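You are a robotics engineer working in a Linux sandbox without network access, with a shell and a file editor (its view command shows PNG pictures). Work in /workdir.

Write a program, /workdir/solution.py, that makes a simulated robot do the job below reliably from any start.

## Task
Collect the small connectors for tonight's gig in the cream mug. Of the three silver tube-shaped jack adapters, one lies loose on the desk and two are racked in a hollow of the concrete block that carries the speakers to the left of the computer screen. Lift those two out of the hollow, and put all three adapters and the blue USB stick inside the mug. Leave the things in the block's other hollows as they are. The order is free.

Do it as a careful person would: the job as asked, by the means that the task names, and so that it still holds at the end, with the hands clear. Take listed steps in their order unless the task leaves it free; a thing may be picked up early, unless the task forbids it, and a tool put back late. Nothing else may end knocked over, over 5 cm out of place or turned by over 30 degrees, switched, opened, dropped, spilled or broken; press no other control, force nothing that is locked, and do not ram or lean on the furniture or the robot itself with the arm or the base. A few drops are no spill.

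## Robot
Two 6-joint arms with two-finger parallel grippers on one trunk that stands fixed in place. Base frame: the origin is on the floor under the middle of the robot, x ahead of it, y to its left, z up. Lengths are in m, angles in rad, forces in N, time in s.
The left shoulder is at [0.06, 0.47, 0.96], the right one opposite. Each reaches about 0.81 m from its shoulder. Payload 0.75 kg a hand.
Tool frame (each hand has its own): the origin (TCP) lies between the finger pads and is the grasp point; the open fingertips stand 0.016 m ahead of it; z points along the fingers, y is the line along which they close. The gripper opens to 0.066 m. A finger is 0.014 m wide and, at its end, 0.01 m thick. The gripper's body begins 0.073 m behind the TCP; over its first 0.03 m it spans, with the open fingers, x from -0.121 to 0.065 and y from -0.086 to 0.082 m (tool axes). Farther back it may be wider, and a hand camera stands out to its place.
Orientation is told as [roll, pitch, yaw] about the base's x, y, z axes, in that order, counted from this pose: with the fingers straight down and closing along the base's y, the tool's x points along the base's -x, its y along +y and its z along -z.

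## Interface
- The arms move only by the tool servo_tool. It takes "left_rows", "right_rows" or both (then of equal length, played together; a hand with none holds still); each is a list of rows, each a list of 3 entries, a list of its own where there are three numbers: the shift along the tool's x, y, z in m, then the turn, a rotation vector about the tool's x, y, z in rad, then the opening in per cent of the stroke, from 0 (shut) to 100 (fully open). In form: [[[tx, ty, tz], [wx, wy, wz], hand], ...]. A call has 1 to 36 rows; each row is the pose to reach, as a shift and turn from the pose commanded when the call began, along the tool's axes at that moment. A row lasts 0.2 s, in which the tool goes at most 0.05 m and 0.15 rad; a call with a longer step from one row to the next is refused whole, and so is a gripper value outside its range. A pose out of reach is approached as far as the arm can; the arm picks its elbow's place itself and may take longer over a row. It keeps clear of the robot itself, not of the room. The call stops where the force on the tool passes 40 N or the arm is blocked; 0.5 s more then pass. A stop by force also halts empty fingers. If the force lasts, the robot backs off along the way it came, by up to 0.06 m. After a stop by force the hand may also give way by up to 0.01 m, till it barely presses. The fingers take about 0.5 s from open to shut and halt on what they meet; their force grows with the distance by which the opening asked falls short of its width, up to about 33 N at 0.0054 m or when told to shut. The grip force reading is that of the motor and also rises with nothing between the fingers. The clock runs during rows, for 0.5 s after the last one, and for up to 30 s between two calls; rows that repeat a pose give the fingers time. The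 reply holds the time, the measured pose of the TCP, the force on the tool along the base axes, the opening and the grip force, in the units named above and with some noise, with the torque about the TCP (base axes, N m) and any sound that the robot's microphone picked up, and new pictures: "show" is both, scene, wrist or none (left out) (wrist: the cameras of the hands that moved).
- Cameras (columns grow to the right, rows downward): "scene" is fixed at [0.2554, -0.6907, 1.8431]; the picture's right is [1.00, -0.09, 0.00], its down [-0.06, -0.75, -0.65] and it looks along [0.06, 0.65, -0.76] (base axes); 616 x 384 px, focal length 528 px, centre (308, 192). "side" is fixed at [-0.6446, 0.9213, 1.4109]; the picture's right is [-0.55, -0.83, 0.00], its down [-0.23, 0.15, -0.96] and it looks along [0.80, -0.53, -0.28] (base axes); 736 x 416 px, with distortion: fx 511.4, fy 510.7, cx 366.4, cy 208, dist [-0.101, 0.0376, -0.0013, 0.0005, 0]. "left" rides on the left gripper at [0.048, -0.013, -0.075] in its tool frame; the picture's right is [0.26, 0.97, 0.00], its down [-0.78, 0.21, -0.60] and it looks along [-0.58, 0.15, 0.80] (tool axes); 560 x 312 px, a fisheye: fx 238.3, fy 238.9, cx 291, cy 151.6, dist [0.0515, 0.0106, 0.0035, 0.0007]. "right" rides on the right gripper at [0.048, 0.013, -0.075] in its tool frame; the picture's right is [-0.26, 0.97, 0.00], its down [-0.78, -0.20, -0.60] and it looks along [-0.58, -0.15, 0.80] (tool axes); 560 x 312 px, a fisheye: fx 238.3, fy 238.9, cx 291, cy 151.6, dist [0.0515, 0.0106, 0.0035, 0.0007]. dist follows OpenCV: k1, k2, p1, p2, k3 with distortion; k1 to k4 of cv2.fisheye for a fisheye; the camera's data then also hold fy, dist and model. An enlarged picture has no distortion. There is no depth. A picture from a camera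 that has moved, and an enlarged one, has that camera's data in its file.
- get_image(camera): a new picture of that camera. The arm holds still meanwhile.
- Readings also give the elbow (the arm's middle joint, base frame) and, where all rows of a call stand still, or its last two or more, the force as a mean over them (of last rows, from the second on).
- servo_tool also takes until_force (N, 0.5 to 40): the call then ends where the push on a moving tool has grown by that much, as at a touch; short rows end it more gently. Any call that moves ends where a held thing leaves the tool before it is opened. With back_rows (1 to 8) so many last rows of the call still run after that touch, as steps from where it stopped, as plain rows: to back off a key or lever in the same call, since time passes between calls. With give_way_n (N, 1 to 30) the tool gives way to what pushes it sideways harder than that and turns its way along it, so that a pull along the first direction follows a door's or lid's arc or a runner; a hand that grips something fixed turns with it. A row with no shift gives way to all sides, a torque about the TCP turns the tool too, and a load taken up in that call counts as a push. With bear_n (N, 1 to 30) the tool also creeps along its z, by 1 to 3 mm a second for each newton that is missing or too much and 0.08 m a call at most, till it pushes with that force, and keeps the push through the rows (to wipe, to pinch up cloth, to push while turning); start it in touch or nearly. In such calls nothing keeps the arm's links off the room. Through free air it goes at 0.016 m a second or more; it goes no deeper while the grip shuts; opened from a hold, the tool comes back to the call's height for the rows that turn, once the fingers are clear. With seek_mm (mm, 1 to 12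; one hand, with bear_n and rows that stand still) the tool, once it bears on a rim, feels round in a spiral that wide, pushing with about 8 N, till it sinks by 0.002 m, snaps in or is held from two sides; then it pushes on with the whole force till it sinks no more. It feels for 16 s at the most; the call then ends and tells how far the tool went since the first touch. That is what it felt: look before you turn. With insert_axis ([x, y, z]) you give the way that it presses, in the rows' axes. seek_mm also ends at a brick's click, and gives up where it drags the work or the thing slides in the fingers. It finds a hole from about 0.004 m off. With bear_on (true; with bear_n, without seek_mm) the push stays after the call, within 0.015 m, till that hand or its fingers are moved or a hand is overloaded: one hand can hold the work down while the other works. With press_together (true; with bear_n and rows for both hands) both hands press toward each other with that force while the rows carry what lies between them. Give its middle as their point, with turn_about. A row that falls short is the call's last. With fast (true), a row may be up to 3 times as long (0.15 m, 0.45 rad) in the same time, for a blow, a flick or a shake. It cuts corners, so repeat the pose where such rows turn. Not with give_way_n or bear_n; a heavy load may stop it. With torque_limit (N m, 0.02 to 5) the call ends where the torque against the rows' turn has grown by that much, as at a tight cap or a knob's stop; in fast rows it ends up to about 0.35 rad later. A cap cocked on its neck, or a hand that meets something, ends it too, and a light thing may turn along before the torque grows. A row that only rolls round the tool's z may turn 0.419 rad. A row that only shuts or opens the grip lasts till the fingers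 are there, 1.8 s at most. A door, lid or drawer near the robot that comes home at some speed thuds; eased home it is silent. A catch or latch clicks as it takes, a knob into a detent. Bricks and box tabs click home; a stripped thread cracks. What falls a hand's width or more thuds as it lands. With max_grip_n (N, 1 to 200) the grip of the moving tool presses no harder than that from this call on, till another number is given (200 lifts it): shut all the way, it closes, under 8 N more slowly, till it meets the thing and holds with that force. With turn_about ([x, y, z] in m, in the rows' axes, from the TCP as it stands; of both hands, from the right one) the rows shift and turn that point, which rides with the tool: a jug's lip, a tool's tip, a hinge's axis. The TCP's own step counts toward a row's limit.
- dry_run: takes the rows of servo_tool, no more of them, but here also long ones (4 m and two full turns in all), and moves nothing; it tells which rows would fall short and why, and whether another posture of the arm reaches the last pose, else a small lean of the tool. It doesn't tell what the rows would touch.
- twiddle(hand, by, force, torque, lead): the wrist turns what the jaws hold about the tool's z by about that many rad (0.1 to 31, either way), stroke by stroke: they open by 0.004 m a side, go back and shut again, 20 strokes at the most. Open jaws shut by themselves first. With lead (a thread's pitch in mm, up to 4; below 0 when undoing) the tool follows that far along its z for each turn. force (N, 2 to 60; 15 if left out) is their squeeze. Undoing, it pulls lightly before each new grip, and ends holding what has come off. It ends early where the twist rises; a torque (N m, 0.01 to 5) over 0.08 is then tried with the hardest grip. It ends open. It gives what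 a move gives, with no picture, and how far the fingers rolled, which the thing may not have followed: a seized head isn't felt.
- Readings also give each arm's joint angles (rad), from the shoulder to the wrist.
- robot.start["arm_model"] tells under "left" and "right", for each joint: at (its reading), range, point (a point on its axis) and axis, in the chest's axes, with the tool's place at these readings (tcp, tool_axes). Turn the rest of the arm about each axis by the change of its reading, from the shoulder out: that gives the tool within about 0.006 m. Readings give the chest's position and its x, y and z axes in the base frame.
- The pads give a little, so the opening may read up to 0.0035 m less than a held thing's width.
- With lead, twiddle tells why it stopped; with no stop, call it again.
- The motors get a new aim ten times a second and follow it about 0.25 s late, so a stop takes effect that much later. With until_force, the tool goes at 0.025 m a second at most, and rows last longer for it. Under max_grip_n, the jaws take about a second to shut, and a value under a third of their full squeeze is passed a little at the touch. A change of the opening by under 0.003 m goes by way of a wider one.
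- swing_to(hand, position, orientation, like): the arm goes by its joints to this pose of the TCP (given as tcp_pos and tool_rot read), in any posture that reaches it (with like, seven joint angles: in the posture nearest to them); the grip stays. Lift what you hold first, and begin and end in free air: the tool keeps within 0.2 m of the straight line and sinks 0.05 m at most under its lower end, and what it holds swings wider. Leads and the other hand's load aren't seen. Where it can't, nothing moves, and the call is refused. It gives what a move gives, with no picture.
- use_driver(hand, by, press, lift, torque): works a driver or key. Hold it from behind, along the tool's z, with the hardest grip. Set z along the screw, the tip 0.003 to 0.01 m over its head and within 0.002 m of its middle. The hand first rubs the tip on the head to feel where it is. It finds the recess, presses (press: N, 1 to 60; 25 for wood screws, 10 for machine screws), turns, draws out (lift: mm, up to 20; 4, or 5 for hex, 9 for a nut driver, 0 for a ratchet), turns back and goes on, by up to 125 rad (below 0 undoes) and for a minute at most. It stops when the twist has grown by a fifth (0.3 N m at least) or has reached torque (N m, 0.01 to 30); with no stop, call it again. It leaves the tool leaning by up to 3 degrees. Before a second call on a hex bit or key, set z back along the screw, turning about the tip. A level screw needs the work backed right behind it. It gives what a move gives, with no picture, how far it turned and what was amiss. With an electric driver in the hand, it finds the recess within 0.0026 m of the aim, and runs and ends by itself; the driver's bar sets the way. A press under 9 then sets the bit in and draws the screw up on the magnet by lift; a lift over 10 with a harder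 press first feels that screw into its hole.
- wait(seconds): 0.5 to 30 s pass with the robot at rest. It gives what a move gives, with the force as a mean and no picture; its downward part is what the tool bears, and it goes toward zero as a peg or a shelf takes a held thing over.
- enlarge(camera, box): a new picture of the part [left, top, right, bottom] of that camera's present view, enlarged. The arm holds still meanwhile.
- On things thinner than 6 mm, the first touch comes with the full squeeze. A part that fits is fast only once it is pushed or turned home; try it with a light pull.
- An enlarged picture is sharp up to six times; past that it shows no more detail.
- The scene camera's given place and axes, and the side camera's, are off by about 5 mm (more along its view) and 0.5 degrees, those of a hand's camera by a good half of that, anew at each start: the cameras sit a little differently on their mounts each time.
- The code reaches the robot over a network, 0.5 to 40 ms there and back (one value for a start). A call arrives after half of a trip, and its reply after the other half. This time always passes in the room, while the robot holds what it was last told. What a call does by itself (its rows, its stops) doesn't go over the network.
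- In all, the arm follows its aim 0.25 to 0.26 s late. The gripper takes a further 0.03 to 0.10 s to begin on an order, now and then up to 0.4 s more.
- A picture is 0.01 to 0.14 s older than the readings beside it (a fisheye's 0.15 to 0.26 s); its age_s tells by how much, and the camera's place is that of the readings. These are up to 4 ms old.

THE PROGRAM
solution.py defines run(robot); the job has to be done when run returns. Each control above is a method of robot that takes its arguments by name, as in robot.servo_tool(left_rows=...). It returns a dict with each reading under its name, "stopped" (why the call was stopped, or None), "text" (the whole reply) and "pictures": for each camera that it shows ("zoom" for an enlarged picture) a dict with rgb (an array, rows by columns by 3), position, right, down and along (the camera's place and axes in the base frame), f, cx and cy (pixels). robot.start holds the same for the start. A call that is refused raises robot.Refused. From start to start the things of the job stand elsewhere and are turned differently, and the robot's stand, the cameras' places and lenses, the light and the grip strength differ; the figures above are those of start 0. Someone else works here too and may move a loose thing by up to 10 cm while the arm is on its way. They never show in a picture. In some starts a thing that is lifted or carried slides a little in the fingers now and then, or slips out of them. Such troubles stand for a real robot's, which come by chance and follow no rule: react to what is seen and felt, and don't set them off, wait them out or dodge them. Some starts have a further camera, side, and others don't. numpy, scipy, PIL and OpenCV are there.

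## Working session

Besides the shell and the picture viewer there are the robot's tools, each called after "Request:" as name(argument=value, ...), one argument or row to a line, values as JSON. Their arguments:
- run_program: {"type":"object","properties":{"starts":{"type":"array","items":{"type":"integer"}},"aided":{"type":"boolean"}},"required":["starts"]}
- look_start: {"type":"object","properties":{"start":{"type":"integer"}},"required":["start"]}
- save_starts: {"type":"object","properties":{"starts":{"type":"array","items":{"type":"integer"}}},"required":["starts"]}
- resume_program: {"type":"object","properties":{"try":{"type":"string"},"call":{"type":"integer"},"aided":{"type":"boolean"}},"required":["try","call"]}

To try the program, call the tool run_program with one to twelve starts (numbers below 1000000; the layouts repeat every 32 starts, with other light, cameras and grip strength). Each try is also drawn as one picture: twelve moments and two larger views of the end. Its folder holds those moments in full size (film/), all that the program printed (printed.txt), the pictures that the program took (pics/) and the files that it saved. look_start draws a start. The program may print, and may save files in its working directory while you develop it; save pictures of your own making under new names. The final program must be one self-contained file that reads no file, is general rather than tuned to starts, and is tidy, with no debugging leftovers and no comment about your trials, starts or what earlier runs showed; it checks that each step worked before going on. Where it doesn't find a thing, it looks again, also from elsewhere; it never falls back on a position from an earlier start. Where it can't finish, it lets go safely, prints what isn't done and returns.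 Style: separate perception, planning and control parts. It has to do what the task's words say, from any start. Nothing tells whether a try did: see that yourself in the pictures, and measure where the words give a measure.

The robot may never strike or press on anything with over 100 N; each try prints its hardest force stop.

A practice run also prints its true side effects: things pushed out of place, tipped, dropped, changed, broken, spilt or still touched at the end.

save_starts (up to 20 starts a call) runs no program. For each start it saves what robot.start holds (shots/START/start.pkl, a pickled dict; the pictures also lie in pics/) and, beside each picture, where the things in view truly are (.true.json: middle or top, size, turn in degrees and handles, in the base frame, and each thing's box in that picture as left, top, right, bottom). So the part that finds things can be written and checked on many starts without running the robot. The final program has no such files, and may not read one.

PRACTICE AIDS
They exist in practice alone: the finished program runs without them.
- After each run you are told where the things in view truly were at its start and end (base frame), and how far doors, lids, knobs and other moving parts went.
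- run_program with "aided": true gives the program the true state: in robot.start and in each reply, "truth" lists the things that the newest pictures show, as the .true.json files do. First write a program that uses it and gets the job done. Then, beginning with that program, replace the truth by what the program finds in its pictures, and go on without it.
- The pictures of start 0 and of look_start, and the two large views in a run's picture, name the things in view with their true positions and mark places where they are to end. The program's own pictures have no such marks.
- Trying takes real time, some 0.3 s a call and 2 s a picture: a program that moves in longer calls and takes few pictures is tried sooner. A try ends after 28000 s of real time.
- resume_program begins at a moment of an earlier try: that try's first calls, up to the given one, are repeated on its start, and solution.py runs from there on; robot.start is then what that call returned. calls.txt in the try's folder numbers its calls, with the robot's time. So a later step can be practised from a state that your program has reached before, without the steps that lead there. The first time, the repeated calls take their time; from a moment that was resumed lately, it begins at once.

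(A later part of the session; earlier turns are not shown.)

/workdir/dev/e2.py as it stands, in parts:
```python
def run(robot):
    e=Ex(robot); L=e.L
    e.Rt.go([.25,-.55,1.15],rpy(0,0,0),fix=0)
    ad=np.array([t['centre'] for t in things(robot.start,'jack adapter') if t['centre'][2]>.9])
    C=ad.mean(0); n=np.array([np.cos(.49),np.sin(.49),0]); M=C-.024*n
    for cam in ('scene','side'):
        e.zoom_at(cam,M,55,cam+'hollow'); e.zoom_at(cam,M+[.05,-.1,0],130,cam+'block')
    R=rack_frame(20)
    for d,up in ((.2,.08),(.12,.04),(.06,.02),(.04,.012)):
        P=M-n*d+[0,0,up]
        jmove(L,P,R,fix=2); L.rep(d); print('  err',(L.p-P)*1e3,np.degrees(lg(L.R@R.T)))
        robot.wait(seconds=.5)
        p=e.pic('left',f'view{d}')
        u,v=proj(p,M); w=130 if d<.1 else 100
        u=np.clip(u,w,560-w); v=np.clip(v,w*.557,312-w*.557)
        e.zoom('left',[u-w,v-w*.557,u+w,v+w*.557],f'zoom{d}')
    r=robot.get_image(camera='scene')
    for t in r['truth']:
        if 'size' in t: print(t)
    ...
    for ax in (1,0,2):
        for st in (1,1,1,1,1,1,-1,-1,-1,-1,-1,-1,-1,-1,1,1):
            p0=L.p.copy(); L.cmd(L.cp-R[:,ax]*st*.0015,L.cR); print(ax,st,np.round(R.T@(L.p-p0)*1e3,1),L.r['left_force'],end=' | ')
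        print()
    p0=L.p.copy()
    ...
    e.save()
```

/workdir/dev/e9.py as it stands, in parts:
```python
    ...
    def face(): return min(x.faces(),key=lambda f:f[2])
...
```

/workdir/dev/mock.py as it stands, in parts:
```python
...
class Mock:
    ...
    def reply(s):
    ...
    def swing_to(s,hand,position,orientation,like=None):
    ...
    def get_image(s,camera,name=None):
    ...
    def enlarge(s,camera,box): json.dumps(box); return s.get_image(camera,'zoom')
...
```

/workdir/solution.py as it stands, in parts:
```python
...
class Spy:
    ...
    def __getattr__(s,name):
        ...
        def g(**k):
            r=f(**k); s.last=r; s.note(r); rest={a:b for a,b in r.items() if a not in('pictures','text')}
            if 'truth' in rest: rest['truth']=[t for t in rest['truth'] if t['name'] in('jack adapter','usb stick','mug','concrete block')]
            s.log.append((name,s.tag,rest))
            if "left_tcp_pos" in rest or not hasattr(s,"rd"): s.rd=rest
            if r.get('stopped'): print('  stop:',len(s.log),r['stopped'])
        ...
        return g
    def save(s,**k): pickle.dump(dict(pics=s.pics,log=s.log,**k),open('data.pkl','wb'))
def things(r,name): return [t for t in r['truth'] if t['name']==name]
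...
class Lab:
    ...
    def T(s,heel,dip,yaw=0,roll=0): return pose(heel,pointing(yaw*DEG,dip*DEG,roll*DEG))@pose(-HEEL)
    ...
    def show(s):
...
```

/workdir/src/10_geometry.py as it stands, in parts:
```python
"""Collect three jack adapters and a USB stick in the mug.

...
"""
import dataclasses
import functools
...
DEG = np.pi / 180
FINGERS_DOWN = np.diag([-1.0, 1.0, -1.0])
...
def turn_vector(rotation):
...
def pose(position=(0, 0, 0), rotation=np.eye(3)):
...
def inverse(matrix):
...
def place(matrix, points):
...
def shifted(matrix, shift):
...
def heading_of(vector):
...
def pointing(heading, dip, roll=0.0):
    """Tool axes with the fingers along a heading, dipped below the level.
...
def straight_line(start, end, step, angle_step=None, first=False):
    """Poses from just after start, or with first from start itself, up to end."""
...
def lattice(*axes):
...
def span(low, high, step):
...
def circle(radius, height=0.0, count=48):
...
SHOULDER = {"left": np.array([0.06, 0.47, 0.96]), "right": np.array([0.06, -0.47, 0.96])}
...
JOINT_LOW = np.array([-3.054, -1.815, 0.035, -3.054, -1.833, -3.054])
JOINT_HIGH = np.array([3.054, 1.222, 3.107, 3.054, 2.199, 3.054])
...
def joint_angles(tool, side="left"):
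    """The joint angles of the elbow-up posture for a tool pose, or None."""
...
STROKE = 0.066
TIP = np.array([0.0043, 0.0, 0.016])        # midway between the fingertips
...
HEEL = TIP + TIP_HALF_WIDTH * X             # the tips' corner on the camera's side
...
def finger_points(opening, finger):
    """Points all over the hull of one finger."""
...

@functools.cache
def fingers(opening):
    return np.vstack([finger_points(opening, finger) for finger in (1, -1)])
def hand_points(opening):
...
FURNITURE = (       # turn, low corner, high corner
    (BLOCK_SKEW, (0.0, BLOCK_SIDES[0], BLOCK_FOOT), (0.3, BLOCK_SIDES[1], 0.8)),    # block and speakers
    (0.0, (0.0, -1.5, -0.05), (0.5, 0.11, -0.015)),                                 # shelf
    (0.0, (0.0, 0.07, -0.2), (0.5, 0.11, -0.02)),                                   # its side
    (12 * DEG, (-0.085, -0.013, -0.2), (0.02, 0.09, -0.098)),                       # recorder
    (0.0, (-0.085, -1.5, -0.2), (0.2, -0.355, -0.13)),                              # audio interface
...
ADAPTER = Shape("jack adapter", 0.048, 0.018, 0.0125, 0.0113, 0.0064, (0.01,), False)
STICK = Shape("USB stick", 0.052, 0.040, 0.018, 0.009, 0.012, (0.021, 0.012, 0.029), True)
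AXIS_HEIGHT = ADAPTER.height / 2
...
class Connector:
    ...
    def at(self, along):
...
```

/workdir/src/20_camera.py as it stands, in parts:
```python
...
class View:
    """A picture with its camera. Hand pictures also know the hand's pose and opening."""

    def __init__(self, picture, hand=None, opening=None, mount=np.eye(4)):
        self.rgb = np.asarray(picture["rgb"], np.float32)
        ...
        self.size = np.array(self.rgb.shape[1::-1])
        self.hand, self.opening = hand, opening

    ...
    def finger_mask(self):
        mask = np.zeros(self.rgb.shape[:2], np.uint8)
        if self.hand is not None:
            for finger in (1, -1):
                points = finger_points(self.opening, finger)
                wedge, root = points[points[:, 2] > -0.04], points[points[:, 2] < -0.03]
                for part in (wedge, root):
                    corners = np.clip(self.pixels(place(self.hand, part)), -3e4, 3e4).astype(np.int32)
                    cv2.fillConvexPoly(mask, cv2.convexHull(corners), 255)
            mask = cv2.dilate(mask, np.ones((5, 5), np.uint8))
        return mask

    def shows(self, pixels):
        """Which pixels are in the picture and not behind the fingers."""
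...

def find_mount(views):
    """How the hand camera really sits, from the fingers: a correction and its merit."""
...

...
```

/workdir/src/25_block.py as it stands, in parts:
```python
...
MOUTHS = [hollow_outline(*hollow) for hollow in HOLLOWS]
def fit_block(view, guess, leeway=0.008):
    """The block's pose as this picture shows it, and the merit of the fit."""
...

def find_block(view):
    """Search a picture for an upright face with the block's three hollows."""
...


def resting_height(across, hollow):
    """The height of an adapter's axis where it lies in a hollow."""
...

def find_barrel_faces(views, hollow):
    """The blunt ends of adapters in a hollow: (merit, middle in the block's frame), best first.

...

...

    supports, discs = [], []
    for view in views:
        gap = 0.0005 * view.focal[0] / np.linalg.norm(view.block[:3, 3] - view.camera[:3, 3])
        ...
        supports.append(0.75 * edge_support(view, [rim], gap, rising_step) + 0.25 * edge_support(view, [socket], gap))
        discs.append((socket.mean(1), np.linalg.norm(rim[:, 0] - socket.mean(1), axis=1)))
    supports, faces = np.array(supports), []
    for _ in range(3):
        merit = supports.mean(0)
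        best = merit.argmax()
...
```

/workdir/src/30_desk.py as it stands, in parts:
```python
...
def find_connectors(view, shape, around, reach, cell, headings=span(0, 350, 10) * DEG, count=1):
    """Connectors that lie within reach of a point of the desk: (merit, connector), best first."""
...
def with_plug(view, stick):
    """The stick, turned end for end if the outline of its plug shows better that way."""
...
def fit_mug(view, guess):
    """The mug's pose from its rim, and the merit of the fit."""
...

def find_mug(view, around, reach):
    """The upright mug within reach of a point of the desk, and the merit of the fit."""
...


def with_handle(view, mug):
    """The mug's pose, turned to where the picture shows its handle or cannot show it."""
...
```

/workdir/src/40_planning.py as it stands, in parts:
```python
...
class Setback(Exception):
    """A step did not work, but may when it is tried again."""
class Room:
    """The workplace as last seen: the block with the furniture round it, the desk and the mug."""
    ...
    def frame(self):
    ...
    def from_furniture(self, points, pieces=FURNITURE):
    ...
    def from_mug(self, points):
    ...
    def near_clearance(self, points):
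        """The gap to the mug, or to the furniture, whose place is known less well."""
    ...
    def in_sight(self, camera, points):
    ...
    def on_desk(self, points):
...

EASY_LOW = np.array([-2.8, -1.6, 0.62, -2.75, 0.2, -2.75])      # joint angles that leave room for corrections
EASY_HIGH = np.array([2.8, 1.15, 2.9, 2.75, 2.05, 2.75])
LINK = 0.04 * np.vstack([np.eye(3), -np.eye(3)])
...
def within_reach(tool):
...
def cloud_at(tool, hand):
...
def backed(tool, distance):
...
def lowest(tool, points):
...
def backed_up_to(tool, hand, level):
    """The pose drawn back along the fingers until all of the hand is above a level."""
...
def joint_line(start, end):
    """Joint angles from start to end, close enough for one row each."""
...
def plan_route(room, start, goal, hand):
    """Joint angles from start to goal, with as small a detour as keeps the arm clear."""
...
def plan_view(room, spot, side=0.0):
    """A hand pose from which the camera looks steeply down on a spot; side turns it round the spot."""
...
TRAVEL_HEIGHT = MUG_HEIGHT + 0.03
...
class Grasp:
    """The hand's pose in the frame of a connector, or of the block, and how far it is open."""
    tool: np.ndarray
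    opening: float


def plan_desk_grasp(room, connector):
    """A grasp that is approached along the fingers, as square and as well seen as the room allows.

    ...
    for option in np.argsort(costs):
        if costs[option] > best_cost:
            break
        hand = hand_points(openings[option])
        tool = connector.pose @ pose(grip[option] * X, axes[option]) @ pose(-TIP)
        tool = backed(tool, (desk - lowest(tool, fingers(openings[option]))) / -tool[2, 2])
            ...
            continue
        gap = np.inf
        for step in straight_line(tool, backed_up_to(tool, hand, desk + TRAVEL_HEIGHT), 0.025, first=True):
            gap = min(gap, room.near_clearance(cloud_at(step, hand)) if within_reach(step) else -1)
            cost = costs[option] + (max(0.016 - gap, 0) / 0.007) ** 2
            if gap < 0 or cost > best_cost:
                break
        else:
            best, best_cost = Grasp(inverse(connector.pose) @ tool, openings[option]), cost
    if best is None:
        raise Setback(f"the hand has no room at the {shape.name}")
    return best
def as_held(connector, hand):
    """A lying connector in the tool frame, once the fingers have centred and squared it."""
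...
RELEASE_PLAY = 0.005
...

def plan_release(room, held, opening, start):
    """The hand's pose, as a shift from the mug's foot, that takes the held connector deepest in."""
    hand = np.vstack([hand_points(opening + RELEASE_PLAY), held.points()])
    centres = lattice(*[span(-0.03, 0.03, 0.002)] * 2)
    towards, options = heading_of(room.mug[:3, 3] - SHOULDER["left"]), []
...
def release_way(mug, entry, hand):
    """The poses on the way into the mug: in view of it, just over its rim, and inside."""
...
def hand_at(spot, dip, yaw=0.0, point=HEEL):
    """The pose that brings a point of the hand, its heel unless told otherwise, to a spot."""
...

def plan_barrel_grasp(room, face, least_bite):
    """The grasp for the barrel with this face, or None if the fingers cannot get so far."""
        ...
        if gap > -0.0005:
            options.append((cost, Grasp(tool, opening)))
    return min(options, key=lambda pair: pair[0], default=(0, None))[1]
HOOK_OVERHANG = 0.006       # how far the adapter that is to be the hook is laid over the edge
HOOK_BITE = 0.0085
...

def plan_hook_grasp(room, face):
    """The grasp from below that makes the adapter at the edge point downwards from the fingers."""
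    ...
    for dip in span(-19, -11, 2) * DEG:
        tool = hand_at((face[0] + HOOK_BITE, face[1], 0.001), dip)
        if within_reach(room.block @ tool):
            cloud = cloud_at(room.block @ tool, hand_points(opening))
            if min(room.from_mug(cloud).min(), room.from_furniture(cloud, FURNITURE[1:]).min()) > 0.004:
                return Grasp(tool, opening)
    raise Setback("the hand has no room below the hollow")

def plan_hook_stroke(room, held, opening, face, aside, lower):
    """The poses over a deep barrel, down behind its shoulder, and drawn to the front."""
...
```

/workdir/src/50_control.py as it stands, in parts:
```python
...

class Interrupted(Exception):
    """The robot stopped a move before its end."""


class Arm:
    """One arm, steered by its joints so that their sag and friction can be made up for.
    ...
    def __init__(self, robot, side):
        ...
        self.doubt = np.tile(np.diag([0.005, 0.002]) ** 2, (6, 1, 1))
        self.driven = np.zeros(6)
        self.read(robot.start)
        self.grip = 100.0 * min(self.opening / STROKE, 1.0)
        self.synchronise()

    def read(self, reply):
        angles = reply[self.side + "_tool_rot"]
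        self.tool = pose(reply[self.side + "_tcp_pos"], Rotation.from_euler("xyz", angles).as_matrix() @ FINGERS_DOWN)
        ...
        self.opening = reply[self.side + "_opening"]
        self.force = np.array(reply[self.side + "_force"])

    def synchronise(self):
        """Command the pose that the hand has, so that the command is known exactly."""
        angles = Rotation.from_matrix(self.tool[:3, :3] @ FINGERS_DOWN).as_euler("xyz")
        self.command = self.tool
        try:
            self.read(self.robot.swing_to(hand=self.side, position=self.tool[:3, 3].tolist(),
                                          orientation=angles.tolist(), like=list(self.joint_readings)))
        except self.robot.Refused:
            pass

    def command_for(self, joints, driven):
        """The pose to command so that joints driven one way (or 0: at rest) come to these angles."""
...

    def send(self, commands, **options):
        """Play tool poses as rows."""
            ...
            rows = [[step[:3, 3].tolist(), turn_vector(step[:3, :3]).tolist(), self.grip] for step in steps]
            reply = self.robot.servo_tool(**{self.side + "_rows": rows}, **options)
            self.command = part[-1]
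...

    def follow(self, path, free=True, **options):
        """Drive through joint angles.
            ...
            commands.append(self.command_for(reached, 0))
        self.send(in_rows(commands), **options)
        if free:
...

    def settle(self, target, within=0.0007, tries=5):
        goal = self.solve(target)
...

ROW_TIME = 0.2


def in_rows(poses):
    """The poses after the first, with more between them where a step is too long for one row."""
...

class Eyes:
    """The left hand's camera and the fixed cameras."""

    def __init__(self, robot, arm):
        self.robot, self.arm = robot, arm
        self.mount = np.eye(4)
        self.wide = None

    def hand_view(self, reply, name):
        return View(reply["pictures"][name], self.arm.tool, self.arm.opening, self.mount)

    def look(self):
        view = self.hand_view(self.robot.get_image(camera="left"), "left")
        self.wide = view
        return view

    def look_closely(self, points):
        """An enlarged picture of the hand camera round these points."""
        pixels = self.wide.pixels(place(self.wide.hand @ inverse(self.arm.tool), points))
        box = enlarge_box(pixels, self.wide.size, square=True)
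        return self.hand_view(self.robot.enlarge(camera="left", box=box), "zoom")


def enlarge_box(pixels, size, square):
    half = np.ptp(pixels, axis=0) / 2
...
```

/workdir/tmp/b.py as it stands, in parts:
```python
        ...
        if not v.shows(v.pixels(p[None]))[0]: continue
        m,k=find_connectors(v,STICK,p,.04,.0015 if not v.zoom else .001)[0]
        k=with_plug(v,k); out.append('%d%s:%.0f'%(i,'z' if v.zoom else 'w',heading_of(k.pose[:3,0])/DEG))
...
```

```bash
cd /workdir; python3 - <<'E'
s=open('src/40_planning.py').read()
s=s.replace("[-2.8, -1.6, 0.62, -2.75, 0.2, -2.75]","[-2.8, -1.6, 0.62, -2.9, 0.2, -2.9]").replace("[2.8, 1.15, 2.9, 2.75, 2.05, 2.75]","[2.8, 1.15, 2.9, 2.9, 2.05, 2.9]")
s=s.replace('''        gap = np.inf
        for step in straight_line(tool, backed_up_to(tool, hand, desk + TRAVEL_HEIGHT), 0.025, first=True):
            gap = min(gap, room.near_clearance(cloud_at(step, hand)) if within_reach(step) else -1)
            cost = costs[option] + (max(0.016 - gap, 0) / 0.007) ** 2
            if gap < 0 or cost > best_cost:
                break
        else:
            best, best_cost = Grasp(inverse(connector.pose) @ tool, openings[option]), cost
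''','''        least = max(0.016 - 0.007 * np.sqrt(best_cost - costs[option]), 0)
        gap = approach_gap(room, tool, hand, least)
        if gap > least:
            best = Grasp(inverse(connector.pose) @ tool, openings[option], gap)
            best_cost = costs[option] + (max(0.016 - gap, 0) / 0.007) ** 2
''').replace('''        hand = hand_points(openings[option])
        tool = connector''','''        hand = hand_points(openings[option])
        tool = connector''').replace("if costs[option] > best_cost:","if costs[option] >= best_cost:")
s=s.replace('''def plan_desk_grasp(''','''def stand_off(tool, hand):
    """Where the approach to a grasp on the desk begins."""
    return backed_up_to(tool, hand, lowest(tool, hand) + TRAVEL_HEIGHT)


def approach_gap(room, tool, hand, least=-np.inf):
    """The narrowest gap on the approach to a grasp; the check ends at the first one under least."""
    gap = np.inf
    for step in straight_line(tool, stand_off(tool, hand), 0.025, first=True):
        gap = min(gap, room.near_clearance(cloud_at(step, hand)) if within_reach(step) else -1)
        if gap <= least:
            break
    return gap


def plan_desk_grasp(''')
s=s.replace('''    """The hand's pose in the frame of a connector, or of the block, and how far it is open."""
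    tool: np.ndarray
    opening: float
''','''    """The hand's pose in the frame of a connector or of the block, its opening and the room it has."""
    tool: np.ndarray
    opening: float
    gap: float
''')
s=s.replace("options.append((cost, Grasp(tool, opening)))","options.append((cost, Grasp(tool, opening, gap)))")
s=s.replace('''        tool = hand_at((face[0] + HOOK_BITE, face[1], 0.001), dip)''','''        tool = hand_at((min(face[0] + HOOK_BITE, 0.003), face[1], 0.0012), dip)''')
s=s.replace('''            if min(room.from_mug(cloud).min(), room.from_furniture(cloud, FURNITURE[1:]).min()) > 0.004:
                return Grasp(tool, opening)''','''            gap = min(room.from_mug(cloud).min(), room.from_furniture(cloud, FURNITURE[1:]).min())
            if gap > 0.004:
                return Grasp(tool, opening, gap)''')
open('src/40_planning.py','w').write(s)

s=open('src/20_camera.py').read()
s=s.replace('''    """A picture with its camera. Hand pictures also know the hand's pose and opening."""

    def __init__(self, picture, hand=None, opening=None, mount=np.eye(4)):''','''    """A picture of the hand camera, with the hand's pose, its opening and what it holds."""

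    def __init__(self, picture, hand=None, opening=None, mount=np.eye(4), held=None):''')
s=s.replace("self.hand, self.opening = hand, opening","self.hand, self.opening, self.held = hand, opening, held")
s=s.replace('''        if self.hand is not None:
            for finger in (1, -1):
                points = finger_points(self.opening, finger)
                wedge, root = points[points[:, 2] > -0.04], points[points[:, 2] < -0.03]
                for part in (wedge, root):
                    corners = np.clip(self.pixels(place(self.hand, part)), -3e4, 3e4).astype(np.int32)
                    cv2.fillConvexPoly(mask, cv2.convexHull(corners), 255)
            mask = cv2.dilate(mask, np.ones((5, 5), np.uint8))
        return mask
''','''        parts = [self.held.points()] if self.held else []
        for finger in (1, -1):
            points = finger_points(self.opening, finger)
            parts += [points[points[:, 2] > -0.04], points[points[:, 2] < -0.03]]
        for part in parts:
            corners = np.clip(self.pixels(place(self.hand, part)), -3e4, 3e4).astype(np.int32)
            cv2.fillConvexPoly(mask, cv2.convexHull(corners), 255)
        return cv2.dilate(mask, np.ones((5, 5), np.uint8))
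''')
open('src/20_camera.py','w').write(s)

s=open('src/25_block.py').read()
s=s.replace("    supports, discs = [], []\n","    supports, discs, seen = [], [], 0\n")
s=s.replace("        discs.append((socket","        seen += np.minimum(view.shows(rim).mean(1) / 0.6, 1)\n        discs.append((socket")
s=s.replace("merit = supports.mean(0)","merit = supports.sum(0) / np.maximum(seen, 2)")
open('src/25_block.py','w').write(s)

s=open('src/50_control.py').read()
s=s.replace('''class Interrupted(Exception):
    """The robot stopped a move before its end."""


''','''ROW_TIME = 0.2


''').replace('''ROW_TIME = 0.2


def in_rows''','def in_rows').replace('Interrupted','Setback')
s=s.replace('''        self.driven = np.zeros(6)
        self.read(robot.start)''','''        self.held = None
        self.read(robot.start)''')
s=s.replace('''        self.force = np.array(reply[self.side + "_force"])
''','''
    def hand(self):
        """Points of the hand and of what it holds, in the tool frame."""
        return np.vstack([hand_points(self.opening)] + ([self.held.points()] if self.held else []))
''')
s=s.replace('''        angles = Rotation.from_matrix(self.tool[:3, :3] @ FINGERS_DOWN).as_euler("xyz")
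        self.command = self.tool
        try:
            self.read(self.robot.swing_to(hand=self.side, position=self.tool[:3, 3].tolist(),
                                          orientation=angles.tolist(), like=list(self.joint_readings)))
        except self.robot.Refused:
            pass
''','''        self.driven = np.zeros(6)
        self.command = self.command_for(self.joints, 0)
        angles = Rotation.from_matrix(self.command[:3, :3] @ FINGERS_DOWN).as_euler("xyz")
        with contextlib.suppress(self.robot.Refused):
            self.read(self.robot.swing_to(hand=self.side, position=self.command[:3, 3].tolist(),
                                          orientation=angles.tolist(), like=list(self.joint_readings)))
''')
s=s.replace('''                self.driven = np.zeros(6)
                self.command = self.tool
''','''                self.synchronise()
''')
i=s.index('    def settle('); j=s.index('def in_rows')
s=s[:i]+'''    def settle(self, target, within):
        """Correct what is left of a move, unless something is in the way."""
        goal, learnt, misses = self.solve(target), self.learnt.copy(), []
        for _ in range(4):
            miss = inverse(self.tool) @ target
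            misses.append(max(np.linalg.norm(place(miss, TIP) - TIP), np.linalg.norm(turn_vector(miss[:3, :3])) / 20))
            if misses[-1] < within:
                return
            if len(misses) > 2 and misses[-1] > 0.7 * misses[-3]:
                self.learnt = learnt
                return
            self.follow([goal])

    def solve(self, target):
        joints = joint_angles(target, self.side)
        if joints is None or (joints < JOINT_LOW).any() or (joints > JOINT_HIGH).any():
            raise Setback("a pose is out of reach")
        return joints

    def travel(self, target, room=None):
        """Go to a pose by the joints, round the room's obstacles if they are known."""
        goal = self.solve(target)
        self.follow((plan_route(room, self.joints, goal, self.hand()) if room else joint_line(self.joints, goal))[1:])
        self.settle(target, 0.005)

    def move(self, target, speed=0.05, within=0.0008):
        """Go to a pose in a straight line."""
        self.follow(self.line_to(target, speed))
        self.settle(target, within)

    def press(self, target, speed=0.015):
        """Go towards a pose in a straight line, as far as the soft joints push."""
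        self.follow(self.line_to(target, speed), free=False)

    def line_to(self, target, speed):
        path = np.array([self.solve(step) for step in straight_line(self.tool, target, speed * ROW_TIME)])
        if np.abs(np.diff(path, axis=0, prepend=[self.joints])).max() > 0.8:
            raise Setback("the wrist would have to flip")
        return path

    def touch_down(self, farthest):
        """Go on along the fingers in small steps until the hand is held up; gives the level of the touch."""
        start, hand = self.tool, self.hand()
        level = lowest(start, hand)
        for depth in np.arange(0.003, farthest, 0.003):
            goal, before = backed(start, depth / start[2, 2]), level
            self.press(goal)
            level = lowest(self.tool, hand)
            if level - lowest(goal, hand) > 0.0035 and before - level < 0.0012:
                return level
        raise Setback("the fingers did not meet the desk")

    def set_opening(self, opening):
        self.grip = float(np.clip(100 * opening / STROKE, 0, 100))
        self.send([self.command] * 3)

    def feels_something(self):
        """Shut the fingers and tell whether something is between them."""
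        self.set_opening(0)
        return self.opening > 0.003


'''+s[j:]
s=s.replace("def send(self, commands, **options):","def send(self, commands):").replace("rows}, **options)","rows})").replace("free=True, **options):","free=True):").replace("in_rows(commands), **options)","in_rows(commands))")
i=s.index('class Eyes')
s=s[:i]+'''class Eyes:
    """The camera on the working hand."""

    def __init__(self, robot, arm):
        self.robot, self.arm = robot, arm
        self.mount = np.eye(4)
        self.wide = None

    def view_of(self, picture):
        return View(picture, self.arm.tool, self.arm.opening, self.mount, self.arm.held)

    def look(self):
        self.wide = self.view_of(self.robot.get_image(camera="left")["pictures"]["left"])
        return self.wide

    def look_closely(self, points):
        """An enlarged picture round these points."""
        size = self.wide.size
        pixels = self.wide.pixels(place(self.wide.hand @ inverse(self.arm.tool), points))
        half = np.clip(np.ptp(pixels, axis=0).max() / 2, size[0] / 12, size.min() / 2)
        middle = np.clip((pixels.min(0) + pixels.max(0)) / 2, half, size - half)
        box = [int(edge) for edge in np.r_[middle - half, middle + half]]
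        return self.view_of(self.robot.enlarge(camera="left", box=box)["pictures"]["zoom"])
'''
open('src/50_control.py','w').write(s)
s=open('src/10_geometry.py').read()
s=s.replace("import dataclasses","import contextlib\nimport dataclasses").replace("@functools.cache\ndef fingers","@functools.lru_cache\ndef fingers")
open('src/10_geometry.py','w').write(s)
E
cat > src/60_job.py <<'E'


# =============================================================================
# The job
# =============================================================================

PARKED = pose((0.2, -0.55, 1.15), FINGERS_DOWN)
CALIBRATION_POSES = [pose((0.3, 0.55, 1.1), pointing(heading * DEG, dip * DEG))
                     for heading, dip in ((55, 28), (75, 40), (30, 60))]
SURVEY_POSES = [pose(position, pointing(heading * DEG, 25 * DEG)) for position, heading in
                (((0.33, 0.25, 1.08), 10), ((0.33, 0.45, 1.08), 15), ((0.3, 0.1, 1.1), 25), ((0.33, 0.65, 1.1), 10))]
DESK_SPOTS = (      # in the workplace's frame: ahead, left, and the side to look from
    (-0.15, -0.19, 0), (-0.17, -0.03, 0), (-0.06, -0.13, 0.5), (-0.18, -0.33, 0), (-0.06, -0.28, -0.5),
    (-0.15, -0.19, 0.9), (-0.15, -0.19, -0.9))
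HOLLOW_VIEWPOINTS = ((-0.06, 0.038, 0.03), (-0.06, -0.033, 0.03), (-0.055, 0.0, 0.02))
HOOK_STROKES = (    # aside, lower
    (0, 0), (0, 0.0015), (0.003, 0.0015), (-0.003, 0.0015), (0, 0.003), (0.005, 0.003), (-0.005, 0.003))
MOST_TRIES = 5


class Job:
    def __init__(self, robot):
        self.robot = robot
        self.arm = Arm(robot, "left")
        self.eyes = Eyes(robot, self.arm)
        self.room = None
        self.mug_known = False
        self.way_out = None
        self.wanted = {ADAPTER: 3, STICK: 1}
        self.strokes = list(HOOK_STROKES)

    # --- the order of work ---------------------------------------------------

    def run(self):
        preparations = self.park_other_arm, self.calibrate, self.locate_block, self.locate_mug
        if all(self.persist(step) for step in preparations):
            self.collect()
        if self.arm.held:
            self.persist(self.put_down)
        self.persist(self.stand_clear)
        missing = [f"{count} x {shape.name}" for shape, count in self.wanted.items() if count]
        print("Not put in the mug: " + ", ".join(missing) if missing else "All four connectors are in the mug.")

    def collect(self):
        """Empty the hollow and the desk; go round again for what has gone astray."""
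        sources = [self.fetch_racked] + [functools.partial(self.fetch_loose, shape) for shape in self.wanted]
        for _ in range(3):
            for fetch in sources:
                for _ in range(MOST_TRIES):
                    self.persist(fetch)
                    if not self.arm.held:
                        break
                    self.persist(self.deliver)
                    if self.arm.held:
                        return
            if not any(self.wanted.values()):
                return

    def persist(self, step):
        """Try a step until it works, and tell whether it did."""
        for _ in range(MOST_TRIES):
            try:
                step()
                return True
            except (Setback, self.robot.Refused) as setback:
                print(f"Setback: {setback}")
                with contextlib.suppress(Setback, self.robot.Refused):
                    self.check_grip()
                    self.back_out()
        return False

    def check_grip(self):
        if self.arm.held and not self.arm.feels_something():
            print(f"The {self.arm.held.shape.name} is no longer in the fingers.")
            self.arm.held = None

    def back_out(self):
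        if self.way_out:
            self.way_out()
            self.way_out = None

    def go(self, target):
        self.back_out()
        self.arm.travel(target, self.room)

    def grip(self, connector, frame=np.eye(4)):
        """Shut the fingers on a connector whose pose is given in that frame."""
        shape, before = connector.shape, self.arm.opening
        if not self.arm.feels_something() or self.arm.opening > shape.width + 0.007:
            self.arm.set_opening(before)
            raise Setback(f"the fingers did not get the {shape.name}")
        self.arm.held = as_held(connector, inverse(frame) @ self.arm.tool)

    # --- getting ready, and ending -------------------------------------------

    def park_other_arm(self):
        Arm(self.robot, "right").travel(PARKED)

    def calibrate(self):
        for tool in CALIBRATION_POSES:
            self.arm.travel(tool)
            self.arm.set_opening(STROKE)
            self.eyes.mount = np.eye(4)
            round_tips = lattice((-0.015, 0.015), (-0.04, 0.04), (0, -0.015))
            views = [self.eyes.look(), self.eyes.look_closely(place(self.arm.tool, TIP + round_tips))]
            self.arm.set_opening(0.022)
            views.append(self.eyes.look_closely(place(self.arm.tool, TIP + 0.6 * round_tips)))
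            self.eyes.mount, merit = find_mount(views)
            if merit > 0.55:
                return
        raise Setback("the camera does not make out the fingers")

    def locate_block(self):
        for tool in SURVEY_POSES:
            self.arm.travel(tool)
            self.arm.set_opening(STROKE)
            block, merit = find_block(self.eyes.look())
            if merit > 0.6:
                self.room = Room(block)
                return
        raise Setback("the concrete block was not found")

    def put_down(self):
        """Lay what the hand holds on the desk, away from the mug."""
        spots = [self.room.spot(-0.19, left) for left in (-0.08, -0.19, -0.3)]
        spot = max(spots, key=lambda spot: min(self.room.from_mug(spot), 0.15))
        tool = hand_at(spot, 65 * DEG, heading_of(spot - SHOULDER["left"]))
        above = backed_up_to(tool, self.arm.hand(), self.room.desk + TRAVEL_HEIGHT)
        self.go(above)
        self.way_out = functools.partial(self.arm.move, above, 0.1, 0.005)
        self.arm.move(backed_up_to(tool, self.arm.hand(), self.room.desk + 0.025), 0.1, 0.003)
        self.arm.touch_down(0.06)
        self.arm.set_opening(self.arm.opening + 0.015)
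        self.arm.held = None

    def stand_clear(self):
        self.go(SURVEY_POSES[0])

    # --- the hollow ----------------------------------------------------------

    def fetch_racked(self):
        """Take an adapter out of the hollow; if another lies too deep, pull that one forward with it."""
        while self.wanted[ADAPTER]:
            faces = self.look_into_hollow()
            deep = [face for face in faces[0 if self.arm.held else 1:]
                    if self.strokes and not plan_barrel_grasp(self.room, face, 0.006)]
            if faces and not self.arm.held:
                at_edge = faces[0][0] < -HOOK_OVERHANG / 2
                self.take_barrel(faces[0], plan_hook_grasp(self.room, faces[0]) if deep and at_edge
                                 else plan_barrel_grasp(self.room, faces[0], 0.003))
            if not deep:
                return
            if is_hook(self.arm.held):
                self.pull_forward(deep[0])
            else:
                self.lay_at_edge()

    def sight_block(self, leeway=0.008):
        view = self.eyes.look()
        for slack in (leeway, 0.03):
            block, merit = fit_block(view, self.room.block, slack)
            if merit > 0.6:
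                self.room.block = block
                return
        raise Setback("the block's hollows were not recognised")

    def steer(self, target, within=0.001):
        """Bring the hand to a pose in the block's frame, by eye."""
        for _ in range(3):
            self.arm.move(self.room.block @ target)
            self.sight_block()
            if np.linalg.norm(place(self.arm.tool, TIP) - place(self.room.block @ target, TIP)) < within:
                return

    def in_block_frame(self):
        return inverse(self.room.block) @ self.arm.tool

    def draw_back(self):
        """Lift the fingers a little and draw them straight out of the hollow."""
        here = self.in_block_frame()
        depth = place(here, HEEL)[0] + 0.05
        if depth > 0.01:
            self.arm.move(self.room.block @ shifted(here, (-min(depth, 0.006), 0, 0.002)), within=0.003)
            self.arm.move(self.room.block @ shifted(here, (-depth, 0, 0.005)), within=0.003)

    def leave_hollow(self):
        self.draw_back()
        self.arm.move(self.room.block @ hand_at((-0.1, -0.025, 0.025), 20 * DEG), 0.12, 0.005)

    def look_into_hollow(self):
        """The faces of the adapters in the hollow, nearest first."""
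        if self.way_out == self.leave_hollow:
            self.draw_back()
        else:
            self.go(self.room.block @ hand_at((-0.13, 0, 0.05), 25 * DEG))
            self.sight_block(0.03)
            self.way_out = self.leave_hollow
        if not self.arm.held:
            self.arm.set_opening(STROKE)
        views = []
        for heel in HOLLOW_VIEWPOINTS:
            self.arm.move(self.room.block @ hand_at(heel, 20 * DEG), 0.1, 0.004)
            self.sight_block(0.008 if views else 0.02)
            views.append(self.eyes.look_closely(place(self.room.block, 1.15 * MOUTHS[0])))
            views[-1].block = self.room.block
        return sorted((face for merit, face in find_barrel_faces(views, 0) if merit > 0.42), key=lambda face: face[0])

    def enter(self, target, lead, stops):
        """Steer to a pose along the hollow, with halts where the leading point is at these depths."""
        depth = place(target, lead)[0]
        for stop in stops:
            self.steer(shifted(target, (stop - depth) * X), 0.0015)
        self.steer(target)

    def take_barrel(self, face, grasp):
        if grasp is None:
            raise Setback("an adapter lies too deep for the fingers")
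        self.arm.set_opening(grasp.opening)
        stops = [min(face[0], 0) - 0.012] + [face[0] - 0.008] * int(face[0] > 0.018)
        self.enter(grasp.tool, HEEL, stops)
        self.grip(Connector(ADAPTER, pose(np.r_[face[:2], resting_height(face[1], 0)])), self.room.block)

    def lay_at_edge(self):
        """Lay the held adapter in the mouth with its barrel overhanging, to be taken again from below."""
        down = pose((-HOOK_OVERHANG, 0, AXIS_HEIGHT)) @ inverse(self.arm.held.pose)
        self.arm.move(self.room.block @ shifted(self.in_block_frame(), 0.003 * Z), within=0.002)
        self.steer(shifted(down, 0.003 * Z))
        self.arm.press(self.room.block @ shifted(down, -0.001 * Z))
        self.arm.set_opening(0.022)
        self.arm.held = None

    def pull_forward(self, face):
        """Hook the held adapter's pin behind the barrel with this face, and pull."""
        held = self.arm.held
        over, down, drawn = plan_hook_stroke(self.room, held, self.arm.opening, face, *self.strokes.pop(0))
        self.arm.move(self.room.block @ shifted(self.in_block_frame(), 0.006 * Z), within=0.003)
        self.enter(over, held.at(ADAPTER.length), (0.02, face[0] - 0.005))
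        self.arm.press(self.room.block @ down)
        self.arm.press(self.room.block @ drawn, 0.025)
        self.arm.move(self.room.block @ shifted(drawn, 0.009 * Z), within=0.002)

    # --- the desk ------------------------------------------------------------

    def desk_views(self, spots):
        """Look at these spots of the desk one after the other: yields the spot and the picture."""
        for ahead, left, side in spots:
            spot = self.room.spot(ahead, left)
            tool = plan_view(self.room, spot, side)
            if tool is not None:
                self.go(tool)
                if not self.arm.held:
                    self.arm.set_opening(STROKE)
                yield spot, self.eyes.look()

    def search(self, shape):
        """A connector of this shape on the desk, or None. One look will do if none is missing."""
        if not self.mug_known:
            self.locate_mug()
        for spot, view in self.desk_views(DESK_SPOTS if self.wanted[shape] else DESK_SPOTS[:1]):
            self.note_mug(view)
            for merit, guess in find_connectors(view, shape, spot, 0.16, 0.0015, count=4):
                if merit > 0.3 and self.room.on_desk(guess.points()) and self.room.in_sight(view.camera[:3, 3], guess.middle()):
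                    zoom = self.eyes.look_closely(guess.middle() + circle(0.06))
                    merit, found = find_connectors(zoom, shape, guess.middle() - shape.height / 2 * Z, 0.012, 0.001)[0]
                    if merit > 0.45:
                        return with_plug(zoom, found) if shape.blue else found
        return None

    def sight_connector(self, view, connector, desk, reach):
        """The connector as this picture shows it, lying on a desk at that level."""
        middle, camera = connector.middle(), view.camera[:3, 3]
        level = desk + connector.shape.height / 2
        around = camera + (middle - camera) * (level - camera[2]) / (middle[2] - camera[2])
        headings = heading_of(connector.pose[:3, 0]) + span(-20, 20, 4) * DEG
        for merit, found in find_connectors(view, connector.shape, np.r_[around[:2], desk], reach, 0.0007, headings):
            if merit > 0.3:
                return found
        raise Setback(f"the {connector.shape.name} is not where it was")

    def fetch_loose(self, shape):
        connector = None if self.arm.held else self.search(shape)
        if connector is None:
            return
        desk = connector.pose[2, 3] - shape.height / 2
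        for _ in range(3):
            grasp = plan_desk_grasp(self.room, connector)
            hand = hand_points(grasp.opening)
            self.go(stand_off(connector.pose @ grasp.tool, hand))
            view = self.eyes.look()
            connector = self.sight_connector(view, connector, desk, 0.035)
            self.note_mug(view)
            if approach_gap(self.room, connector.pose @ grasp.tool, hand) > min(grasp.gap - 0.004, 0.006):
                break
        else:
            raise Setback(f"the hand has no room at the {shape.name}")
        self.arm.set_opening(grasp.opening)
        self.way_out = self.rise
        for height in (0.06, 0.025):
            self.arm.move(backed_up_to(connector.pose @ grasp.tool, hand, desk + height), 0.08, 0.002)
            connector = self.sight_connector(self.eyes.look(), connector, desk, 0.015)
        for _ in range(3):
            self.arm.move(backed_up_to(connector.pose @ grasp.tool, hand, lowest(self.arm.tool, hand)), within=0.001)
            desk = self.arm.touch_down(0.05)
            connector = self.sight_connector(self.eyes.look(), connector, desk, 0.012)
            miss = place(inverse(connector.pose), place(self.arm.tool, TIP)) - place(grasp.tool, TIP)
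            if abs(miss[0]) < 0.003 and abs(miss[1]) < 0.002:
                break
            self.arm.move(backed_up_to(self.arm.tool, hand, desk + 0.005), within=0.003)
        else:
            raise Setback(f"the fingers did not get round the {shape.name}")
        sink = 0.001 + (grasp.opening - shape.width) / 2 * abs(self.arm.tool[2, 1])
        self.arm.press(shifted(self.arm.tool, -sink * Z))
        self.grip(connector)

    def rise(self):
        """Draw back along the fingers to the height for travel."""
        self.arm.move(backed_up_to(self.arm.tool, self.arm.hand(), self.room.desk + TRAVEL_HEIGHT), 0.1, 0.005)

    # --- the mug -------------------------------------------------------------

    def locate_mug(self):
        self.room.mug = None
        for spot, view in self.desk_views(DESK_SPOTS):
            mug, merit = find_mug(view, spot, 0.2)
            if merit > 0.4:
                tool = plan_view(self.room, mug[:3, 3] + 0.04 * Z)
                if tool is not None:
                    self.go(tool)
                    view = self.eyes.look()
                    mug, merit = find_mug(view, mug[:3, 3], 0.12)
            if merit > 0.45:
                self.room.mug, self.mug_known = with_handle(view, mug), True
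                return
        raise Setback("the mug was not found")

    def note_mug(self, view):
        """Update the mug's place if the picture shows it, and tell whether it does."""
        mug, merit = find_mug(view, self.room.mug[:3, 3], 0.13)
        if merit <= 0.45:
            return False
        shift = mug[:3, 3] - self.room.mug[:3, 3]
        if np.linalg.norm(shift[:2]) > 0.04:
            self.mug_known = False
            raise Setback("the mug is not where it was")
        self.room.mug = shifted(self.room.mug, shift)
        return True

    def sight_rim(self):
        mug, merit = fit_mug(self.eyes.look(), self.room.mug)
        if merit < 0.4:
            raise Setback("the mug's rim was not recognised")
        self.room.mug = mug

    def deliver(self):
        """Lower the held connector into the mug and let it go there."""
        self.back_out()
        self.check_grip()
        held = self.arm.held
        if not held:
            return
        if not self.mug_known:
            self.locate_mug()
        opening = max(self.arm.opening, held.shape.width) + RELEASE_PLAY
        hand = np.vstack([hand_points(opening), held.points()])
        entry = plan_release(self.room, hand, held, self.arm.joints)
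        self.go(release_way(self.room.mug, entry, hand)[0])
        if not self.note_mug(self.eyes.look()):
            self.mug_known = False
            raise Setback("the mug is not in view")
        self.way_out = self.rise
        self.arm.move(release_way(self.room.mug, entry, hand)[1], 0.08, 0.002)
        self.sight_rim()
        _, over, inside = release_way(self.room.mug, entry, hand)
        self.arm.move(over, within=0.001)
        self.way_out = functools.partial(self.arm.move, shifted(over, 0.02 * Z), 0.1, 0.005)
        self.arm.move(inside, within=0.002)
        self.sight_rim()
        if np.linalg.norm((place(self.arm.tool, held.middle()) - self.room.mug[:3, 3])[:2]) > 0.025:
            raise Setback("the hand is not in the middle of the mug")
        self.arm.set_opening(opening)
        self.back_out()
        if self.arm.feels_something():
            raise Setback(f"the {held.shape.name} is still in the fingers")
        self.arm.held = None
        self.wanted[held.shape] = max(self.wanted[held.shape] - 1, 0)
        print(f"A {held.shape.name} is in the mug.")


def run(robot):
    Job(robot).run()
E
python3 - <<'E'
s=open('/workdir/src/40_planning.py').read()
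s=s.replace('''def plan_release(room, held, opening, start):''','''def plan_release(room, hand, held, start):''').replace('''    hand = np.vstack([hand_points(opening + RELEASE_PLAY), held.points()])
''','')
s=s.replace('''def plan_hook_grasp(''','''def is_hook(held):
    return held.pose[0, 0] > 0.1


def plan_hook_grasp(''')
open('/workdir/src/40_planning.py','w').write(s)
E
cat > dev/trace.py <<'E'


import pickle,time as _time
np.set_printoptions(precision=3,suppress=True,linewidth=170)
def six(T): return np.r_[T[:3,3]*1e3,turn_vector(T[:3,:3])/DEG].round(1)
LOG=[]
def say(*a): LOG.append(('%d '%len(SPY.log))+' '.join(map(str,a)))
class Spy:
    def __init__(s,robot):
        s.r=robot; s.start=robot.start; s.Refused=robot.Refused; s.pics=[]; s.log=[]; s.rd=robot.start; s.now=robot.start.get('truth',[])
    def __getattr__(s,name):
        f=getattr(s.r,name)
        def g(**k):
            r=f(**k); rest={a:b for a,b in r.items() if a not in('pictures','text')}
            if 'truth' in rest: s.now=rest['truth']=[t for t in rest['truth'] if t['name'] in('jack adapter','usb stick','mug')]
            s.log.append((name,rest))
            if "left_tcp_pos" in rest: s.rd=rest
            if r.get('stopped'): say('STOP',r['stopped'],r['text'][:0])
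            if 'sound' in r['text'] or 'hear' in r['text']: say('SOUND',[l for l in r['text'].split('\n') if 'sound' in l or 'hear' in l])
            for c,p in (r.get('pictures') or {}).items():
                s.pics.append(dict(p,rgb=cv2.imencode('.png',np.asarray(p['rgb']))[1],call=len(s.log),truth=s.now,hand=JOB.arm.tool,opening=JOB.arm.opening,mount=JOB.eyes.mount,
                   held=JOB.arm.held and (JOB.arm.held.shape.blue,JOB.arm.held.pose),block=JOB.room and JOB.room.block,mug=JOB.room and JOB.room.mug,tag=STACK[-1] if STACK else ''))
            return r
        return g
STACK=[]
def _wrap(name,show):
    f=globals()[name]
    def g(*a,**k):
        t=_time.process_time(); r=f(*a,**k); say(' ',name,'p%d'%(len(SPY.pics)-1),show(r,*a),'%.1fs'%(_time.process_time()-t)); return r
    globals()[name]=g
def mm(p): return (np.asarray(p)*1e3).round(1)
def hd(T):
    z=T[:3,2]; y=T[:3,1]; h=heading_of(np.cross(y,Z)); f=np.array([np.cos(h),np.sin(h),0])
    return 'h%.0f d%.0f l%.0f'%(h/DEG,np.arctan2(-z[2],z@f)/DEG,np.arcsin(y[2])/DEG)
def truth(): return ' '.join('%s%s y%d t%d'%(t['name'][0],mm(t['centre']).round().astype(int),t['yaw'],t['tilt']) for t in SPY.now if t['name'] in('jack adapter','usb stick','mug'))
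_wrap('find_mount',lambda r,*a:(six(r[0]),round(r[1],2)))
_wrap('find_block',lambda r,*a:(six(r[0]) if r[0] is not None else None,round(r[1],2)))
_wrap('find_mug',lambda r,*a:(mm(r[0][:3,3]) if r[0] is not None else None,round(float(r[1]),2)))
_wrap('with_handle',lambda r,*a:'%.0f'%(heading_of(r[:3,0])/DEG))
_wrap('find_barrel_faces',lambda r,*a:' '.join('%.2f%s'%(m,mm(p)) for m,p in r)+' '+truth())
_wrap('find_connectors',lambda r,*a:' '.join('%.2f%s h%.0f'%(m,mm(c.middle()),heading_of(c.pose[:3,0])/DEG) for m,c in r if m>.15))
_wrap('plan_desk_grasp',lambda r,*a:'%s tip %s op %.0f gap %.0f'%(hd(r.tool),mm(place(r.tool,TIP)),r.opening*1e3,r.gap*1e3))
_wrap('plan_barrel_grasp',lambda r,*a:r and '%s heel %s op %.0f gap %.1f'%(hd(r.tool),mm(place(r.tool,HEEL)),r.opening*1e3,r.gap*1e3))
_wrap('plan_hook_stroke',lambda r,room,held,*a:[(hd(T),mm(place(T,held.at(.046)))) for T in r])
_wrap('plan_release',lambda r,room,hand,held,*a:'%s mid %s'%(hd(r),mm(place(r,held.middle()))))
def _method(cls,name,show=None):
    f=getattr(cls,name)
    def g(self,*a,**k):
        if not show: say(name,*[x.name for x in a if isinstance(x,Shape)]); STACK.append(name)
        try: r=f(self,*a,**k)
        except Exception as e:
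            if not hasattr(e,'said'): e.said=1; say('EXC in',name,repr(e))
            raise
        finally:
            if not show: STACK.pop()
        if show: say(' ',name,'p%d'%(len(SPY.pics)-1),show(self,r,*a))
        return r
    setattr(cls,name,g)
for _n in('calibrate','locate_block','locate_mug','fetch_racked','fetch_loose','deliver','take_barrel','lay_at_edge','pull_forward','search','look_into_hollow','put_down'): _method(Job,_n)
_method(Job,'steer',lambda s,r,T,*a:'heel %s miss %s F %s'%(mm(place(s.in_block_frame(),HEEL)),mm(place(s.in_block_frame(),HEEL)-place(T,HEEL)),np.round(SPY.rd['left_force'])))
_method(Job,'grip',lambda s,r,*a:'op %.1f held %s %s'%(s.arm.opening*1e3,six(s.arm.held.pose),truth()))
_method(Job,'sight_rim',lambda s,r:'mug %s held mid %s %s'%(mm(s.room.mug[:3,3]),mm(place(s.arm.tool,s.arm.held.middle())-s.room.mug[:3,3]),truth()))
_method(Arm,'touch_down',lambda s,r,*a:'%.1f F %s'%(r*1e3,np.round(SPY.rd['left_force'])))
def run(robot):
    global SPY,JOB
    SPY=Spy(robot); JOB=Job(SPY)
    try: JOB.run()
    finally:
        open('trace.txt','w').write('\n'.join(LOG)+'\n'); pickle.dump(dict(pics=SPY.pics,log=SPY.log),open('data.pkl','wb'))
        print('calls',len(SPY.log),'pics',len(SPY.pics),'cpu',round(_time.process_time()))
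E
./mk.sh dev/trace.py; python3 -m pyflakes solution.py 2>/dev/null | head
```

```text
(no output)
```

Request:
run_program(
  starts=[64],
  aided=true,
)

```text
start 64: the program ran to its end; ended at 676 s after 430 calls; force stops 2, the hardest at 40 N; side effects: adapter is still touched; picture: runs/020_start64/film.png
truly, at the start (base frame, m): jack adapter middle [0.592, 0.283, 1.0], turned -58.0 degrees; mug middle [0.379, -0.068, 0.847], turned -79.0 degrees; jack adapter middle [0.614, 0.25, 1.0], turned -60.0 degrees; jack adapter middle [0.424, 0.13, 0.806], turned -90.0 degrees; usb stick middle [0.496, 0.07, 0.804], turned -90.0 degrees; ctrl key middle [0.39, -0.289, 0.807], slid to -0.0 (shut 0.0, open 0.002); fn key middle [0.389, -0.313, 0.807], slid to -0.0 (shut 0.0, open 0.002); shift key middle [0.408, -0.299, 0.809], slid to -0.0 (shut 0.0, open 0.002); caps key middle [0.426, -0.295, 0.81], slid to -0.0 (shut 0.0, open 0.002); alt key middle [0.389, -0.336, 0.807], slid to -0.0 (shut 0.0, open 0.002); z key middle [0.407, -0.329, 0.809], slid to -0.0 (shut 0.0, open 0.002); tab key middle [0.444, -0.293, 0.812], slid to -0.0 (shut 0.0, open 0.002); a key middle [0.425, -0.321, 0.81], slid to -0.0 (shut 0.0, open 0.002); x key middle [0.406, -0.348, 0.809], slid to -0.0 (shut 0.0, open 0.002); q key middle [0.444, -0.316, 0.812], slid to -0.0 (shut 0.0, open 0.002); tick key middle [0.462, -0.289, 0.814], slid to -0.0 (shut 0.0, open 0.002)
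truly, at the end (base frame, m): jack adapter middle [0.372, -0.04, 0.813], turned -59.0 degrees; mug middle [0.379, -0.068, 0.847], turned -79.0 degrees; jack adapter middle [0.39, -0.058, 0.813], turned -19.0 degrees; jack adapter middle [0.327, 0.249, 1.057], turned 77.0 degrees; usb stick middle [0.496, 0.07, 0.804], turned -90.0 degrees; recorder new button middle [0.51, 0.296, 0.875], slid to -0.0 (shut 0.0, open 0.002); recorder check button middle [0.514, 0.278, 0.875], slid to -0.0 (shut 0.0, open 0.002); recorder power button middle [0.506, 0.314, 0.875], slid to -0.0 (shut 0.0, open 0.002); recorder play button middle [0.518, 0.26, 0.875], slid to -0.0 (shut 0.0, open 0.002); recorder record button middle [0.522, 0.242, 0.875], slid to -0.0 (shut 0.0, open 0.002); portable recorder middle [0.538, 0.283, 0.848], turned -78.0 degrees; pocket tuner middle [0.661, 0.176, 1.013], turned -59.0 degrees; left key middle [0.383, -0.561, 0.807], slid to -0.0 (shut 0.0, open 0.002); ctrl key middle [0.384, -0.529, 0.807], slid to -0.0 (shut 0.0, open 0.002); down key middle [0.382, -0.58, 0.807], slid to -0.0 (shut 0.0, open 0.002); right key middle [0.382, -0.599, 0.807], slid to -0.0 (shut 0.0, open 0.002)
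truly, parts that move: ctrl key slides from 0 (shut) to 2 (open) mm: -0 at the start, -0 to -0 on the way, -0 at the end; fn key slides from 0 (shut) to 2 (open) mm: -0 at the start, -0 to -0 on the way, -0 at the end; shift key slides from 0 (shut) to 2 (open) mm: -0 at the start, -0 to -0 on the way, -0 at the end; caps key slides from 0 (shut) to 2 (open) mm: -0 at the start, -0 to -0 on the way, -0 at the end; alt key slides from 0 (shut) to 2 (open) mm: -0 at the start, -0 to -0 on the way, -0 at the end; z key slides from 0 (shut) to 2 (open) mm: -0 at the start, -0 to -0 on the way, -0 at the end; tab key slides from 0 (shut) to 2 (open) mm: -0 at the start, -0 to -0 on the way, -0 at the end; a key slides from 0 (shut) to 2 (open) mm: -0 at the start, -0 to -0 on the way, -0 at the end
Setback: stopped in row 6 (left hand): the force on the tool passed its limit at 40 N (the readings are from after the stop); the commanded pose is now the measured one
Setback: stopped in row 6 (left hand): the force on the tool passed its limit at 40 N (the readings are from after the stop); the commanded pose is now the measured one
Setback: stopped in row 2 (left hand): the held thing left the tool; the commanded pose is now the measured one
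The jack adapter is no longer in the fingers.
Setback: the mug's rim was not recognised
A jack adapter is in the mug.
A jack adapter is in the mug.
Setback: the mug's rim was not recognised
Setback: the mug's rim was not recognised
Setback: the mug's rim was not recognised
Setback: the mug's rim was not recognised
Setback: the mug's rim was not recognised
Setback: the fingers did not meet the desk
Setback: the fingers did not meet the desk
Setback: the fingers did not meet the desk
Setback: the fingers did not meet the desk
Setback: the fingers did not meet the desk
Not put in the mug: 1 x jack adapter, 1 x USB stick
calls 430 pics 92 cpu 55
```

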